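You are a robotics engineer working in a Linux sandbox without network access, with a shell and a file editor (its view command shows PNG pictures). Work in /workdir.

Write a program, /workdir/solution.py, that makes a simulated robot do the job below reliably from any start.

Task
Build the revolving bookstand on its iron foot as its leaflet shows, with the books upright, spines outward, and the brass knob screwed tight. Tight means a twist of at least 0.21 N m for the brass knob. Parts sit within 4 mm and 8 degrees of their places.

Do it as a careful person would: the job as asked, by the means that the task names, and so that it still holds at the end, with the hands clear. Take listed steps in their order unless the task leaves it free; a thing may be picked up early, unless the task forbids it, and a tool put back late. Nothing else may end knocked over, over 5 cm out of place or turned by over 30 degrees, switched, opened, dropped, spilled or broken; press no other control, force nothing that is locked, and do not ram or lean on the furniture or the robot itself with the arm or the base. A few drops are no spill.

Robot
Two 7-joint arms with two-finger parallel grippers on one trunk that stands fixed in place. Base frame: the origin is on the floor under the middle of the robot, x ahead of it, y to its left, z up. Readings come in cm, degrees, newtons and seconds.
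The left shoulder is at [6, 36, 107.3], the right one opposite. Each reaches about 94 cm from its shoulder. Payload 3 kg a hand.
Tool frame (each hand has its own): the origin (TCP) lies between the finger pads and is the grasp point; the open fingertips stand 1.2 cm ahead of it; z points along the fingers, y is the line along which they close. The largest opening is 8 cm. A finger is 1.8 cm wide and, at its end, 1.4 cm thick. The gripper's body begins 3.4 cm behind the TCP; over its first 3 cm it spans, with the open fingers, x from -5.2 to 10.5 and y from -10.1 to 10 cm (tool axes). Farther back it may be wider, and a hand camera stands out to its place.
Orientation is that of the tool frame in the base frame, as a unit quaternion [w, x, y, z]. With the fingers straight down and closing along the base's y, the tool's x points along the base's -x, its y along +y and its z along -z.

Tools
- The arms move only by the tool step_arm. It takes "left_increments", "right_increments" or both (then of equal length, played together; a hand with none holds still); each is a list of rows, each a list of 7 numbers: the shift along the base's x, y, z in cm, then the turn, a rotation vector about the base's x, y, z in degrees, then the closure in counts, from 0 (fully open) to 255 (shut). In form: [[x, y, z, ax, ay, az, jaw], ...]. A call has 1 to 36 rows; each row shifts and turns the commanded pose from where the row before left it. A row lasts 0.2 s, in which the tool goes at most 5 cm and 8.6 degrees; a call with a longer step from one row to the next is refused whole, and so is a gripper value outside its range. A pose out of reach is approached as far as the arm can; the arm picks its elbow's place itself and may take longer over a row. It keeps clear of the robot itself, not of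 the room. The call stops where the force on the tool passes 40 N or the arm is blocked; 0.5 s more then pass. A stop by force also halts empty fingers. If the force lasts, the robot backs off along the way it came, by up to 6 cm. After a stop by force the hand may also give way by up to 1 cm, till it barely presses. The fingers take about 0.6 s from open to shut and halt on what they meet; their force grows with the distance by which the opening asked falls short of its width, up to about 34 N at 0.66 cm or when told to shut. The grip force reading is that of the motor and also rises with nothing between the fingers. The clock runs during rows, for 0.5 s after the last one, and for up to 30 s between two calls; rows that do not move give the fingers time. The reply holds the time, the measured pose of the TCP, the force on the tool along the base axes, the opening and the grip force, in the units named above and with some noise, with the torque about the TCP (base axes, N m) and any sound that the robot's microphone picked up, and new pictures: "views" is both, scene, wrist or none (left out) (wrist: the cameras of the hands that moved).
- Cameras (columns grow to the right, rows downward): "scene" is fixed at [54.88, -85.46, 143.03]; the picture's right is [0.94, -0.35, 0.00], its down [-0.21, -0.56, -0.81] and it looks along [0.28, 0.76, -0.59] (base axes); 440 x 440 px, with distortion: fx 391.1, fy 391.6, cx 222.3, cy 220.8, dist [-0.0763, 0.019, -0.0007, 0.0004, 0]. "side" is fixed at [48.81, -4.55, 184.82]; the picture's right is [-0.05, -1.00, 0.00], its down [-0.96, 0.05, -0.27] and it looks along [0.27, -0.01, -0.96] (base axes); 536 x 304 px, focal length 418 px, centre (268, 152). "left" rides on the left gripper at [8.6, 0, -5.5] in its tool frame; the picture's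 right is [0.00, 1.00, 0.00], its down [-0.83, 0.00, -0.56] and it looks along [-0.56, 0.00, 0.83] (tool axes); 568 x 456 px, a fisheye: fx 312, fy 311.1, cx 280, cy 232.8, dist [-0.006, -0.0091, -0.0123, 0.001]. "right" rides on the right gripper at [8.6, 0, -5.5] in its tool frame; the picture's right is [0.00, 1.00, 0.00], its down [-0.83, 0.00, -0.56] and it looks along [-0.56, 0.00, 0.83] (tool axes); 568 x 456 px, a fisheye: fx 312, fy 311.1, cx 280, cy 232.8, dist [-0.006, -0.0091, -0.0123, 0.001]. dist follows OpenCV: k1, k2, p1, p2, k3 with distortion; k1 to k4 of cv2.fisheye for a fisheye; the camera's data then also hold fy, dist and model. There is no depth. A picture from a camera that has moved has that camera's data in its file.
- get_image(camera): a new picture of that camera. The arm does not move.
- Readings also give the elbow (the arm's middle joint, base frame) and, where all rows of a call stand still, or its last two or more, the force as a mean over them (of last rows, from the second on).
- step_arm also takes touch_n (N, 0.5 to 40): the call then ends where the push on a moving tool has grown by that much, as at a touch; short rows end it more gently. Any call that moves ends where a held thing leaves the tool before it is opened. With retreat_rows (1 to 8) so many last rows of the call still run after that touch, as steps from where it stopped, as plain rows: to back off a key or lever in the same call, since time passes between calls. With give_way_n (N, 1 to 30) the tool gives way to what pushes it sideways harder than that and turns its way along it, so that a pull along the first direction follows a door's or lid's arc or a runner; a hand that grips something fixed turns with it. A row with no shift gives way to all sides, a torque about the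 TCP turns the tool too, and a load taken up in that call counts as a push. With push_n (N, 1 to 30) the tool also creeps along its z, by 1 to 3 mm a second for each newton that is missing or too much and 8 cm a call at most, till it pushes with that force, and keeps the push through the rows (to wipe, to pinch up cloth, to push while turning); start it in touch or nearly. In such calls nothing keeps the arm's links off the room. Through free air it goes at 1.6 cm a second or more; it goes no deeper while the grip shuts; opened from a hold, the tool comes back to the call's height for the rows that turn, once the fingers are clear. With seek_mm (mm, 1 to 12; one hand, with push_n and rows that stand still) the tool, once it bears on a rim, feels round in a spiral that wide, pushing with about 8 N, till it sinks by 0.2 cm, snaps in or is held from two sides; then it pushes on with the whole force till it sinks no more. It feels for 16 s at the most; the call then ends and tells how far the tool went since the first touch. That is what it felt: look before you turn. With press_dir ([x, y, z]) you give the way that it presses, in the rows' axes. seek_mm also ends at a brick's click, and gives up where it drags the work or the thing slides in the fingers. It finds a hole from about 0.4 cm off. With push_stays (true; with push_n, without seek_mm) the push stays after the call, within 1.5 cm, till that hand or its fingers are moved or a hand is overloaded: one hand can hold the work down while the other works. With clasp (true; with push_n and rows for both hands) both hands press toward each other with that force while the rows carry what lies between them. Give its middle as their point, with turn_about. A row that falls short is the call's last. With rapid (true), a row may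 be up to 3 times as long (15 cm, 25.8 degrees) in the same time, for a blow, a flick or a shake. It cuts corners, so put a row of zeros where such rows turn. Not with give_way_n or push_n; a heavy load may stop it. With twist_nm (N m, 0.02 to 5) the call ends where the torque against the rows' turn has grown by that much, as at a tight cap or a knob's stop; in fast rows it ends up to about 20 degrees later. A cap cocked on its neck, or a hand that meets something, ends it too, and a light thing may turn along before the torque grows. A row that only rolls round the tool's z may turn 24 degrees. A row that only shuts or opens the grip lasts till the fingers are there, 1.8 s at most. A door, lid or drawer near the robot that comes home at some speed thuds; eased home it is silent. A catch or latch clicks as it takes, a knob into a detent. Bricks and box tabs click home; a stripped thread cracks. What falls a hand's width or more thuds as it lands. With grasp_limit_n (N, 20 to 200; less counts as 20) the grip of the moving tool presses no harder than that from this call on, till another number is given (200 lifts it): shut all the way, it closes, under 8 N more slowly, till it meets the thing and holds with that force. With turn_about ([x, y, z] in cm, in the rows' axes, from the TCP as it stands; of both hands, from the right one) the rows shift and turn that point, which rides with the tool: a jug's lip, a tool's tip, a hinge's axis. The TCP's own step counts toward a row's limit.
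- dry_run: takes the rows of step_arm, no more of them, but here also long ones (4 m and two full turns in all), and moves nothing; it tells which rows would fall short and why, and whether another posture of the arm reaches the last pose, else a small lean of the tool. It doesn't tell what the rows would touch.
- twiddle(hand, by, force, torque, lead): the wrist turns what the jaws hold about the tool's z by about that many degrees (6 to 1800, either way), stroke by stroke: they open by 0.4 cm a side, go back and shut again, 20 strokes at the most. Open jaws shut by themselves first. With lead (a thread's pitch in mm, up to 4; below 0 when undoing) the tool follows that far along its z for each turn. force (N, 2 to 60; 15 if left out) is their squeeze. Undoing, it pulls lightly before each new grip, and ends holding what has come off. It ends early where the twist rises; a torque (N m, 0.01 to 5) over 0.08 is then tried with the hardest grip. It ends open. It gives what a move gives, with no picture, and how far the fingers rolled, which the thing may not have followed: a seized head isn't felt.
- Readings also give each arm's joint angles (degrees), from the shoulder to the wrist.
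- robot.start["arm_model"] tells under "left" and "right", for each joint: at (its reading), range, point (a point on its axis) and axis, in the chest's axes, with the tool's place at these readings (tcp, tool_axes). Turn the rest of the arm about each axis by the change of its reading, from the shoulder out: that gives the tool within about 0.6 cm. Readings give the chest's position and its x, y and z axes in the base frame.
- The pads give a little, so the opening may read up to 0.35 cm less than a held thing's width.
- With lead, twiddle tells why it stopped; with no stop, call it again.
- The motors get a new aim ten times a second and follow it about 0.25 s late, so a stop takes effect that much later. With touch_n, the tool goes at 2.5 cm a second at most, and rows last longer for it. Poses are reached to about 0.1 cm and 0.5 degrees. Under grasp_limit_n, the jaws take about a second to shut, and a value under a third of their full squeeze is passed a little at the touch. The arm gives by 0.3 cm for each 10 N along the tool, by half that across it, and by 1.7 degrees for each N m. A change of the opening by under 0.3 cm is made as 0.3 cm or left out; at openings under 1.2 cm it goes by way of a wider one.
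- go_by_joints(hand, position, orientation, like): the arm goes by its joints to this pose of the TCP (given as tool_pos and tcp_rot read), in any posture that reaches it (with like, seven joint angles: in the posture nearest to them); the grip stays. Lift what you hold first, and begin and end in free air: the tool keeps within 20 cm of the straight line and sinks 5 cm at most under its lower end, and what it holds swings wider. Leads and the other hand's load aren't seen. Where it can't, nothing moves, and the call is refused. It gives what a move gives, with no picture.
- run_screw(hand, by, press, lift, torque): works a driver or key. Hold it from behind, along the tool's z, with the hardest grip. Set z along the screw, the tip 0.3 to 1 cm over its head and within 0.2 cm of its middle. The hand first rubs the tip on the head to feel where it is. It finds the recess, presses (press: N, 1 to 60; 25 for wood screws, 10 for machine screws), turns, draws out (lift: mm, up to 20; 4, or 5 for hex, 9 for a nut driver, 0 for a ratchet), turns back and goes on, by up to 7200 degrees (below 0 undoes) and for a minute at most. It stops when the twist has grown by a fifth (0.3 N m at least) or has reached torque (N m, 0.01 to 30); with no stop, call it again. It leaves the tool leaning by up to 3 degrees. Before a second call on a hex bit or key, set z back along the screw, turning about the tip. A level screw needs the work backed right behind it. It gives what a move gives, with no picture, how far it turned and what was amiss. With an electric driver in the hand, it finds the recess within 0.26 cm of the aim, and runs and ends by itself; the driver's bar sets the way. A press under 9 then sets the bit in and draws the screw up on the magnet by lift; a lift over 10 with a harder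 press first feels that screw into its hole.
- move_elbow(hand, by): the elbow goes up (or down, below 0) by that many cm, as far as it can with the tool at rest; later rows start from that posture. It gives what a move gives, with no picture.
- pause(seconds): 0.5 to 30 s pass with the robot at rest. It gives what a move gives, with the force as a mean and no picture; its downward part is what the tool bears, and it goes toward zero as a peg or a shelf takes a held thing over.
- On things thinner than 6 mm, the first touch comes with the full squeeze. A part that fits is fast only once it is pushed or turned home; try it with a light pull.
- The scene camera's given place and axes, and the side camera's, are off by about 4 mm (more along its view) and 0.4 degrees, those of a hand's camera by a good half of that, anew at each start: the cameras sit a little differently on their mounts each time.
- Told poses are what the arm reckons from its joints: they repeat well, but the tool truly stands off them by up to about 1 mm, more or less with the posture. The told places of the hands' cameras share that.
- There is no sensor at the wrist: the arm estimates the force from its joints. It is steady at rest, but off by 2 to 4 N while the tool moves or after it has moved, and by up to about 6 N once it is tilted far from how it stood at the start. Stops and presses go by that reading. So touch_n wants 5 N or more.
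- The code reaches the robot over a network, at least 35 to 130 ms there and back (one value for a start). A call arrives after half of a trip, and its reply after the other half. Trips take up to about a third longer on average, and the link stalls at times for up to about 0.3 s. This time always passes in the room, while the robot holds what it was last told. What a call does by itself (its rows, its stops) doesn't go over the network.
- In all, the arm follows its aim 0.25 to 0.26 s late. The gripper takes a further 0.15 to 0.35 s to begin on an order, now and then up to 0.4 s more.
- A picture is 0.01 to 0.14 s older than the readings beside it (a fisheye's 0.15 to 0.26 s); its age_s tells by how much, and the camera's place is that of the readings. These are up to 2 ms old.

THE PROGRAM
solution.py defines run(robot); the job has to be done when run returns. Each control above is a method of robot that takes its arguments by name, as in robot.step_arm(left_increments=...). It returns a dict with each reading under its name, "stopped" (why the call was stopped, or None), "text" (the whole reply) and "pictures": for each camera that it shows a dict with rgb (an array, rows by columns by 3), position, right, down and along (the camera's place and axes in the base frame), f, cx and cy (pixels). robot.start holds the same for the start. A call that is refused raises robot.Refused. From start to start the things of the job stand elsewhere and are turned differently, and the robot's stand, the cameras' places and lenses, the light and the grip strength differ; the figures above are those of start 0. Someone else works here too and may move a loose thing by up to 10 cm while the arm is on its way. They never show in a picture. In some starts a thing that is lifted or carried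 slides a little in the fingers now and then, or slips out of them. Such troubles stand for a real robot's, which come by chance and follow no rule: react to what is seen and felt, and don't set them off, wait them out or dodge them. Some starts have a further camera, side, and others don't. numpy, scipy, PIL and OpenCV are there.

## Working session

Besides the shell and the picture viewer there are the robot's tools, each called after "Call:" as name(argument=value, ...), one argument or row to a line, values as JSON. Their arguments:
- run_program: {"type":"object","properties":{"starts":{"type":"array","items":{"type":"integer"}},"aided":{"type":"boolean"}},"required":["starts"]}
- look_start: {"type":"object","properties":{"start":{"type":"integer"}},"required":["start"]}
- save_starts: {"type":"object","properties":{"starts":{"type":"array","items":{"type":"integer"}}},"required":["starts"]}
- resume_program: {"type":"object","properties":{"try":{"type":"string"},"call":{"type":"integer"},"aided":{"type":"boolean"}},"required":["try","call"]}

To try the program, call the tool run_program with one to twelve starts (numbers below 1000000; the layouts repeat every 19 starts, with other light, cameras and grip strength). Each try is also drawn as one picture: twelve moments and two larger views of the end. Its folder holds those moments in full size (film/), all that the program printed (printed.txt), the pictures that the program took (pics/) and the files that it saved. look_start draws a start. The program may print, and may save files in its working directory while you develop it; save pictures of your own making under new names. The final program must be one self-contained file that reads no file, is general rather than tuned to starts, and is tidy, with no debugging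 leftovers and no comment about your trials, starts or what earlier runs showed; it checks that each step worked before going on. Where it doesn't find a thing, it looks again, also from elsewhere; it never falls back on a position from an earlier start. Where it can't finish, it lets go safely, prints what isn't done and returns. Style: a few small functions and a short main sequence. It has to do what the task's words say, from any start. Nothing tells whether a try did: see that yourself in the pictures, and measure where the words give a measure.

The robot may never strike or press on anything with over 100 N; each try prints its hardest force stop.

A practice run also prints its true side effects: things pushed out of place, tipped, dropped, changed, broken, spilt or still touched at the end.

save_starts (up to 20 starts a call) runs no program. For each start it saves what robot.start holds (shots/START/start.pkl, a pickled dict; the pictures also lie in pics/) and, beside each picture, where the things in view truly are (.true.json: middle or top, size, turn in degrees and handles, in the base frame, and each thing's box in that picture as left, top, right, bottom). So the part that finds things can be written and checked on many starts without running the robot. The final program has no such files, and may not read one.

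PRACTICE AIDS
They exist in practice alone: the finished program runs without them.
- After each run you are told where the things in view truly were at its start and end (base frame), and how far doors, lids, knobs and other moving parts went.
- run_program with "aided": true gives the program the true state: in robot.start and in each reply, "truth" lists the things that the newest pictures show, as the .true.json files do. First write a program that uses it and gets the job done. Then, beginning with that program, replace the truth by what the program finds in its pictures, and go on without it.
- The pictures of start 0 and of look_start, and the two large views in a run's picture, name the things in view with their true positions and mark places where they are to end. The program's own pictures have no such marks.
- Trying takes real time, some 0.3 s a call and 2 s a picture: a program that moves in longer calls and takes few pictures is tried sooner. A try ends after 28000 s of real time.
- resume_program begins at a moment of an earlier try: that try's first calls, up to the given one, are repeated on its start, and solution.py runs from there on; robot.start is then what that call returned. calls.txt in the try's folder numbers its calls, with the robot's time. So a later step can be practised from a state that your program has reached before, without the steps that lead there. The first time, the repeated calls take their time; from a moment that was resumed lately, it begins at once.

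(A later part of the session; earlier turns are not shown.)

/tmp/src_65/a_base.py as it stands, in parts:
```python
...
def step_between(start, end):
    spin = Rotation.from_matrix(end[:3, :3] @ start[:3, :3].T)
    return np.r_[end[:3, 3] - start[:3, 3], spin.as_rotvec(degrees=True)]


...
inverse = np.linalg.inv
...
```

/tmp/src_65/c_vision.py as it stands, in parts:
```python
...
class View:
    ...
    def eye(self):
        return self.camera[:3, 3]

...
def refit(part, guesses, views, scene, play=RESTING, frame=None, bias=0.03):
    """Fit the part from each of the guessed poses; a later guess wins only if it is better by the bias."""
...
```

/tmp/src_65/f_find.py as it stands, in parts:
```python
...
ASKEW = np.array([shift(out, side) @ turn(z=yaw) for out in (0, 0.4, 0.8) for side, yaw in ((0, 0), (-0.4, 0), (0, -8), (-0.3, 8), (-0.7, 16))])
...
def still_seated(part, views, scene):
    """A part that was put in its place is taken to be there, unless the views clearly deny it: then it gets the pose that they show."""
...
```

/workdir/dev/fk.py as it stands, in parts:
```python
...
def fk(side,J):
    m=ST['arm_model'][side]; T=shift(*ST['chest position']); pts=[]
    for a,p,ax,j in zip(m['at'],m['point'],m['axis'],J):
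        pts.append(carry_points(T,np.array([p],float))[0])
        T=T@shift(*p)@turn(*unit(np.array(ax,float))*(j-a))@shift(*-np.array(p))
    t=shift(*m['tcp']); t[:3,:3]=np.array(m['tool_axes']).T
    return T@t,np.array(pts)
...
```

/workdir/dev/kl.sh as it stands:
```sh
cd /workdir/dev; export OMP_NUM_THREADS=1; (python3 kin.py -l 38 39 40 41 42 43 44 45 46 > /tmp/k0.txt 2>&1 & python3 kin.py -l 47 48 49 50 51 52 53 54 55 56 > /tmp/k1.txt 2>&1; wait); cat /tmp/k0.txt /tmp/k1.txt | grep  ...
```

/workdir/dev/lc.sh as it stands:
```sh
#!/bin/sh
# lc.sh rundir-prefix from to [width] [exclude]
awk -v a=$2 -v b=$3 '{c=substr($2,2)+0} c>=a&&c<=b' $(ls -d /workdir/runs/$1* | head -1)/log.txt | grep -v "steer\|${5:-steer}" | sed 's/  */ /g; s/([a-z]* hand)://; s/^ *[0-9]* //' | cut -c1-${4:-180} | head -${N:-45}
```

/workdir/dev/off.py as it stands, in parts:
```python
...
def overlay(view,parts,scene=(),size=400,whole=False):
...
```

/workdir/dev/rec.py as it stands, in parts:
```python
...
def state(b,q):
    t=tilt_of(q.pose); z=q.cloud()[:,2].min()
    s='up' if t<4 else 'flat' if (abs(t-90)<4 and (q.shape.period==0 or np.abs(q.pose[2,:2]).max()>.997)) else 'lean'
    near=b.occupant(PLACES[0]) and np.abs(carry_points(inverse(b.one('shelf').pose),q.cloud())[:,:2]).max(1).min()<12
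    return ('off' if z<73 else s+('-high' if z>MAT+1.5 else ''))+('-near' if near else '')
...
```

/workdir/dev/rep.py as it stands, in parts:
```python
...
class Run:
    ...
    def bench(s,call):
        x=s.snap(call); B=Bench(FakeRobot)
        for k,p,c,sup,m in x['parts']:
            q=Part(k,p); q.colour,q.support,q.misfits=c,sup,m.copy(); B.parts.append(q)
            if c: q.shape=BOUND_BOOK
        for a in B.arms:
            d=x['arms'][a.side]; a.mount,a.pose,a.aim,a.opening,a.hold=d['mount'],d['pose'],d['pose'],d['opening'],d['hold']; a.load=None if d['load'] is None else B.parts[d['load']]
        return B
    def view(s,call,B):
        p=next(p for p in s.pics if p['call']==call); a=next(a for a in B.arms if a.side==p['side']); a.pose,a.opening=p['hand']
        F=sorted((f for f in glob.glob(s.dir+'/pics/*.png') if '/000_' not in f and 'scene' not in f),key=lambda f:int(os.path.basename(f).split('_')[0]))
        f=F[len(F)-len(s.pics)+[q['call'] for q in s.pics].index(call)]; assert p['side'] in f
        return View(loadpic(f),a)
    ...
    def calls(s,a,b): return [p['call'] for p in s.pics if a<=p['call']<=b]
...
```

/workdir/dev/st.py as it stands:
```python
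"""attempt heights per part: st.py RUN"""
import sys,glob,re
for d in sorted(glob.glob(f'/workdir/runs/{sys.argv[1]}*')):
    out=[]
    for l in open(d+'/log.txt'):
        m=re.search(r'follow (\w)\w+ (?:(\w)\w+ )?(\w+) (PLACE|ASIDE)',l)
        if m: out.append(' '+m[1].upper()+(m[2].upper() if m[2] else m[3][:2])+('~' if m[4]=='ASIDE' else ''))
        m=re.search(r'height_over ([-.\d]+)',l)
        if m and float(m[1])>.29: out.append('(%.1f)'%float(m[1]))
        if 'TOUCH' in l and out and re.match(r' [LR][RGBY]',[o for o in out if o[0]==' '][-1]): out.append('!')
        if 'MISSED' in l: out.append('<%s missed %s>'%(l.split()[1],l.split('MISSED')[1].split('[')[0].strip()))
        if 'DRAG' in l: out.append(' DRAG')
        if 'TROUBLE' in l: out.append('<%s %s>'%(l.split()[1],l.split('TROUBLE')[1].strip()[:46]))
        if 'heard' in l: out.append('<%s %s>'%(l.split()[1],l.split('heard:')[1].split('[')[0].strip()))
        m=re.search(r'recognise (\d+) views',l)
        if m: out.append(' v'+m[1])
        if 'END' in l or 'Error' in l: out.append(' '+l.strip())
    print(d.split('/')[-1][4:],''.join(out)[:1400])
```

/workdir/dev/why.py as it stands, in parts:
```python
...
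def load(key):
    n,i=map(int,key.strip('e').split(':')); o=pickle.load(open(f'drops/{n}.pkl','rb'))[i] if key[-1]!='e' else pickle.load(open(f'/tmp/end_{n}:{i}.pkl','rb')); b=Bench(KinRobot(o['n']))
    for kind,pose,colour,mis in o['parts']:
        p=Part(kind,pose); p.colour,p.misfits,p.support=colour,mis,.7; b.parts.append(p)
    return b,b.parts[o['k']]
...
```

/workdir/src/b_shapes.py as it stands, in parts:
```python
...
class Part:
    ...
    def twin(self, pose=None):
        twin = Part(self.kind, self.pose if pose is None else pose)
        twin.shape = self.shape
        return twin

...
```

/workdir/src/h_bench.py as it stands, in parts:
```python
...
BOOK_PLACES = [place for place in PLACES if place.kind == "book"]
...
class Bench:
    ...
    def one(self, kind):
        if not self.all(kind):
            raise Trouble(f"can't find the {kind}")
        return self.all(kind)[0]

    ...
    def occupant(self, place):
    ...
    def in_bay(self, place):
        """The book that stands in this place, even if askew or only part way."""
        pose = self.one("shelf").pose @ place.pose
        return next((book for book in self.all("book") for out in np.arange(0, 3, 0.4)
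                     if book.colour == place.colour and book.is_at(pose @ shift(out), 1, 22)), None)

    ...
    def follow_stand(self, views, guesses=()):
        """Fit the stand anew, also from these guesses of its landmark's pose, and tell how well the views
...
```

```bash
cd /workdir && cp -rl runs/067_* keep/; cd dev; python3 st.py 067; c=$(grep TROUBLE ../runs/067_start113/log.txt | head -1 | awk '{print substr($2,2)}'); N=34 sh lc.sh 067_start113 $((c-28)) $((c+75)) 170 "TROUBLE\|let_go"; python3 - <<'E'
from fk import *
S=pickle.load(open('/workdir/keep/067_start113/state.pkl','rb'))
E=np.array([(c,*fk(s,J)[1][3]) for c,s,J,p in S['joints'] if s=='left']); print('max elbow y',E[np.argsort(-E[:,2])[:3]].round())
E
```

```text
start113  Ldi~ Ldi~ Ldi Rpo Rpo Rpo Rpo LB LB LR LR RG RG<c316 the green book doesn't seem to sit in its plac> v12 v16 RY RY v12 v16 Rto Lkn(1.0) v12 1841 c538 END cpu 122 pics 151
c290 -> check green book [72.05 -5.40 78.30 y-33.7 t0.0] s0.75/58 
c290 follow right green book PLACE cost -4.4 [63.55 -16.20 74.89 y-150.0 t0.0] -> [71.93 -9.18 78.30 y-33.7 t0.0]
c290 pick w3.0 s3.0 g[2.45 0. 7. ]
c294 -> confirm green book [63.51 -16.22 74.89 y-149.5 t0.0] s0.83/58 
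c297 -> pick True o3.00 [61.42 -17.52 81.92 y30.9 t0.5]
c299 -> look_at_load s0.84/51 dhold [-0.02 -0.01 -0.01 0.06 -0.2 -0.11]
c300 slide_in 
c301 -> look_at_load s0.74/51 dhold [-0.03 0.02 -0.01 -0.27 -0.21 -0.06]
c301 -> sight shelf [68.95 -2.14 76.90 y56.3 t0.0] s0.75/0 | rel [6.85 0.11 0.75 y-0.1 t0.2]
c309 -> confirm green book [71.92 -9.35 78.30 y-33.3 t0.0] s0.82/58 
c309 push_home 
c316 !! push_home the green book doesn't seem to sit in its place
c349 recognise 12 views
c349 -> recognise True placed 15; weak/tilted: knob [56.18 -21.64 74.44 y-2.3 t22.8] s0.55/138 
c358 recognise 16 views
c358 -> recognise True placed 15; weak/tilted: knob [56.20 -21.64 74.46 y-2.5 t23.2] s0.56/232 
c358 follow right yellow book PLACE cost -12.5 [64.05 -40.70 74.89 y-153.5 t0.0] -> [64.46 -6.86 78.30 y-123.9 t0.0]
c358 pick w3.0 s3.0 g[2.45 0. 7. ]
c365 -> confirm yellow book [64.00 -40.68 74.89 y-153.0 t0.0] s0.80/58 
c368 -> pick True o3.00 [61.88 -41.81 81.90 y27.1 t0.1]
c370 -> look_at_load s0.77/50 dhold [-0.03 0.01 -0. 0.08 -0.11 -0.14]
c371 slide_in 
c372 -> look_at_load s0.71/51 dhold [-0.01 -0.02 0. 0.02 -0.04 0.42]
c372 -> sight shelf [68.83 -2.08 76.90 y56.3 t0.0] s0.75/0 | rel [7.01 0.08 0.69 y-0.6 t0.4]
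c378 -> confirm yellow book [64.35 -6.80 78.30 y-123.4 t0.0] s0.83/58 
c378 push_home 
c385 -> check yellow book [65.61 -5.17 78.30 y-123.7 t0.0] s0.86/58 
c385 follow right yellow book PLACE cost -10.9 [70.46 -30.94 74.88 y-89.8 t0.0] -> [61.83 -5.05 78.30 y-123.7 t0.0]
c385 pick w3.0 s3.0 g[2.45 0. 7. ]
c389 -> confirm yellow book [70.42 -30.96 74.88 y-89.6 t0.0] s0.82/58 
max elbow y [[ 27.  36.  47. 113.]
 [ 28.  36.  47. 112.]
 [ 30.  37.  46. 111.]]
```

```bash
cd /workdir/dev && python3 - <<'E'
from rep import *
R=Run('067_start113'); B=R.bench(315); v=R.view(316,B)
pl=[p for p in BOOK_PLACES if p.colour=='green'][1]; q=B.in_bay(pl); q.pose=B.one('shelf').pose@pl.pose; s0=B.one('shelf').pose
print(B.follow_stand([v]),step_between(s0,B.one('shelf').pose)); p0=q.pose; a=overlay(v,[q,B.one('shelf')],B.parts,568,whole=True)
print(still_seated(q,[v],B.parts),q.support,step_between(np.eye(4),inverse(p0)@q.pose))
cv2.imwrite('/workdir/v/a.png',np.hstack([a,overlay(v,[q],B.parts,568,whole=True)]))
B=R.bench(349); V=[R.view(c,B) for c in R.calls(317,349)]
for pl in BOOK_PLACES[:6]:
    q=B.occupant(pl); k=q.twin(); p0=B.one('shelf').pose@pl.pose; refit(k,p0@ASKEW,V,[o for o in B.parts if o is not q]); print(q,round(k.support,2),step_between(np.eye(4),inverse(p0)@k.pose))
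E
```

```text
0.798539890896599 [ 0.02  0.01  0.   -0.    0.   -0.09]
False 0.6049477340776148 [ 0.01  0.05 -0.    0.   -0.   -6.19]
blue book 0.53 [ 0.01 -0.03 -0.   -0.   -0.    0.88]
blue book 0.62 [ 0.03 -0.03 -0.    0.01 -0.   -0.26]
red book 0.62 [-0.02 -0.06 -0.   -0.   -0.   -0.44]
red book 0.58 [ 0.01 -0.08 -0.   -0.    0.   -0.71]
green book 0.65 [-0.06 -0.09 -0.   -0.   -0.    0.66]
green book 0.63 [-0.08 -0.16 -0.   -0.    0.    0.45]
```

View /workdir/v/a.png

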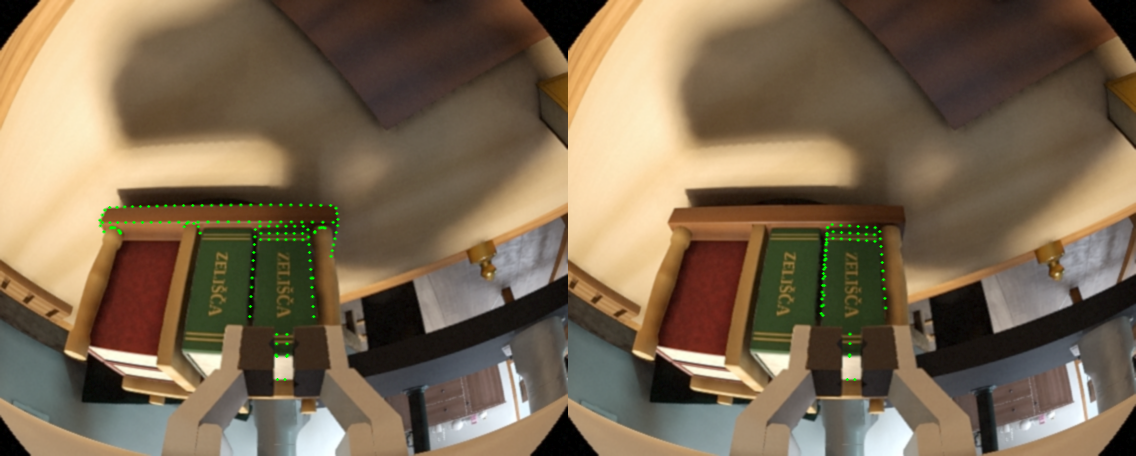

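```bash
cd /workdir && (nohup sh dev/kl.sh > /tmp/kl.out 2>&1 &); sleep 8; cd src; awk 'length($0)>120{print substr(FILENAME,1,1) FNR": "$0}' [a-z]_*.py | sed 's/:  */: /'
```

```text
b104: "shelf": Shape(90, [(SQUARE, [(7.48, 0), (7.48, 1.38), (1.48, 1.38), (1.48, 10), (0.88, 10), (0.88, 11.75), (0.74, 12)]),
b107: "foot": Shape(0, [(ROUND, [(6.18, 0), (6.18, 0.5), (4.53, 1.75), (4.53, 2), (0.58, 2), (0.58, 4.85), (0.4, 5.08)])]),
b115: "knob": Shape(0, [(ROUND, [(1.49, 0), (1.49, 1.4), (0.65, 1.69), (0.58, 2.16), (0.85, 2.74), (0.71, 3.1), (0.16, 3.56)])]),
b124: for out, z, half in ((0.75, 0.2, (0.9, 0.75, 1.02)), (1.4, -1.4, (1, 0.8, 0.6)), (1.75, -2.7, (1.1, 0.95, 0.7))):
c57: if shown.any() and length(np.cross(unit(points[shown] - eye), part.middle() - eye)).min() < part.shape.radius + 2:
c161: slopes, slots = np.c_[normals, np.radians(np.cross(points - pose[:3, 3], normals))], 6 * index + np.arange(6)
c199: seen.append((index, view, carry_points(back, points[shown]), tangents[shown] @ back[:3, :3].T, weights[shown]))
d33: """With the elbow up: the wrist as seen from the shoulder, and the ways that the links on either side of it run."""
d50: return self.shoulder - 6 * UP + np.stack([wrist + side * axle - back * forearm for side in (-8, 0, 8) for back in (0, 8)], -2)
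d61: """Whether the forearm needn't turn over, and the elbow, swung into line with the fingers, misses the wall shelf."""
d88: poses[:, :2, 3] -= unit(wrist[:, :2]) * np.maximum(length(wrist) + 0.35 - self.UPPER - self.FORE, 0)[:, None]
d94: rolled, middle = np.degrees(np.arctan2(y, x)) + self.sign * np.array([self.posture(pose)[2], np.mean(self.roll_range)])
e17: quarter = np.array([((-2.72, 1.49, 3.78), (2.72, 1.49, 3.78), y, z), ((-2.52, 1.31, 3.78), (2.43, 1.31, 3.78), z, z),
f12: ASKEW = np.array([shift(out, side) @ turn(z=yaw) for out in (0, 0.4, 0.8) for side, yaw in ((0, 0), (-0.4, 0), (0, -8), (-0.3, 8), (-0.7, 16))])
f39: coarse, steepest = min(55 / shape.radius, 20), (45 if kind in ("shelf", "top", "foot") else 91) + 30 * (not shape.period)
f42: return [pose for way in ways for floor in (MAT, MAT + 3.4) for pose in way @ inverse(way[0]) @ shape.resting(way[0], floor)]
f46: """A part that was put in its place is taken to be there, unless the views clearly deny it: then it gets the pose that they show."""
f89: doubt += max(twin.support - 0.15, 0) + 0.3 * (gap > 0.6 or z.min() < TABLE - 0.5 or x.max() > TABLE_BACK + 1)
f95: guesses = [part.pose @ end @ turn(*10 * way) @ inverse(end) for end in (shift(), shift(z=height)) for way in ROUND[::4]]
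f126: self.consider([self.refine(Part(kind, part.pose)) for part in weak[:self.missing(kind) + 2]], self.found, SURE)
g32: return np.float32(np.vstack([box_points(*box, spacing) for box, spacing in zip(boxes, [0.9, 1, 0.9, 2, 2] + [0.6] * 6)]))
g40: for yaw, lean, slant in itertools.product((0, 180)[:1 + (kind == "book" or hold.point[0] > 0)], hold.leans, hold.slants):
g66: heights = np.max([heights_of(part.shape, tuple(part.pose.flat)) for part in [*parts, Part("table", np.eye(4))]], 0)
g111: costs[these] += np.where(goal.relief.clearance(shift(*goal.entry) @ hands[these], hand_cloud(width)) > 0.5, 0, np.inf)
g119: """Rates the goal's poses and those that make no difference. Returns the best costs and which of the latter they are for."""
g121: costs = rate(arms, goal._replace(poses=poses.reshape(-1, 4, 4)), grasps, wanted).reshape(len(arms), *poses.shape[:2], len(grasps.poses))
g127: return options(arms, kind, Goal(poses, UP, relief), grasps._replace(poses=grasps.approaches, widths=grasps.spreads), wanted)
g141: leaving, variants = map(np.hstack, zip(*(options(arms, part.kind, goal, grasps, wanted) for goal in goals + stations)))
g153: return Plan(costs.min(), part, arms[arm], *(column[grasp] for column in grasps[:4]), pose @ turns[variants[arm, target, grasp]], goal)
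g157: """Poses of the shut hand with its tips on top of the part and all else clear; the most central and upright first."""
g159: spots = carry_points(part.pose, np.maximum(np.abs(part.shape.inner) - (0.8, 0.8, 0), 0) * np.sign(part.shape.inner))[:, :2]
g161: hands = np.array([hand_pose(0, 0, 0, yaw, lean) for yaw in range(0, 360, 15) for lean in (0, -10, 10, -20, 20, -30, 30, -45, 45)])
g172: moves = [(way * span, yaw) for way in ways for span in (3, 6, 9, 13) for yaw in ((0, -45, 45) if part.shape.period else (0,))]
g174: paths = np.array([[shift(*part.middle()) @ shift(*share * move) @ turn(z=share ** 2 * yaw) @ centred for share in shares] for move, yaw in moves])
g178: free = np.r_[True, (gaps[:, 1:].min(1) > min(gaps[0, 0], 0) - 0.1) & (gaps[:, 4:].min(1) > -0.2) & (middles[1:, 0] > min(61, middles[0, 0]))]
g180: worth = np.where(free, 0.2 * np.minimum(room, 11) - 0.3 * np.maximum(middles[:, 0] - 78, 0) - 0.06 * length(middles - middles[0]), -np.inf)
g182: worth[free] += np.log1p(200 * np.exp(-costs / 2).sum((0, 2))) * (relief.clearance(ends[free], part.shape.sparse) > -0.2)
g211: """How bad it would be if a load fell anywhere along this path: the worse the higher it is, and the nearer the table's edge."""
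g227: poses = arm.drawn_in(np.vstack([start[None]] + [arm.between(one, other, 1.2) for one, other in zip(path, path[1:])]))
h107: shelf.pose = nudged(landmark.pose, step_between(landmark.pose, found.pose) * (1, 1, 0, 0, 0, 1)) @ inverse(landmark.pose) @ shelf.pose
h170: hands = np.array([hand_pose(*part.middle() + 9 * UP, yaw, lean) for lean in (0, 20) for yaw in range(-180, 180, 30)])
h187: and (part.support < (LIKELY if part.kind == "post" else SURE) or tilt_of(part.pose) > 6 or part in self.riders() and part.kind != "foot")
i76: guesses = np.vstack([SLIDES[::2] @ arm.pose @ shift(x) @ turn(y=swing) @ arm.hold for x in (0, -0.3, 0.3) for swing in (0, -6, 6)])
i85: """Lift the load clear, and take it to the pose. If it slides in the fingers on the way, it touches down too early."""
i86: arm.go(nudged(arm.aim, np.r_[LIFT * (arm.load.pose[:3, 2] if tilt_of(arm.load.pose) < 15 else UP), 0, 0, 0]), stride=1)
i181: way = seat @ np.array([corner @ shift(x, y, place.entry[2]) @ turn(z=yaw) for x, y, yaw in WAY_IN]) @ inverse(corner)
i224: """Put the held knob on the stud and give it most of a turn. If it has slid in the fingers, they then go round its drum anew."""
i231: arm.move(axis @ np.array([turn(z=-angle) for angle in np.linspace(29, 290, 10)]) @ inverse(axis) @ arm.aim, push_n=4, twist_nm=0.3)
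j53: sites = sites[np.where((sites @ place.pose)[:, 1, 0] > 0, *(serves(arm, sites, place, reserves) for arm in bench.arms))]
j87: poses = np.vstack([stances[:0]] + [shift(*spot) @ stances for spot in free_spots(bench, part, [*room_for(site, places), *kept_free], foci)])
j90: costs = 0.15 * length(poses[:, :2, 3] - foci[0]) + 4 * (bench.relief([part], 2.75).clearance(poses, shape.sparse) < -3)
j113: pose, barred = pose @ STICKING_OUT, [arm for arm in bench.arms if not serves(arm, base.pose[None], place, 0.4)]
j130: plans = [plan_move(bench.arms, part, bench.relief([part]), find_goals(part), [stations(bench, part, site)] if indirect else [], bench.luck)
j172: """Drag a fallen part that can't be taken into the open, or else take a book away from it. Tells whether either could be done."""
j189: """Push a book that sticks out of this place home, or turn it straight under the fingertips. Tells whether either was done."""
j258: nearest = min(hands @ arm.hold, key=lambda pose: length(step_between(part.pose, pose) / (1, 1, 1, 9, 9, 9)), default=arm.source)
```

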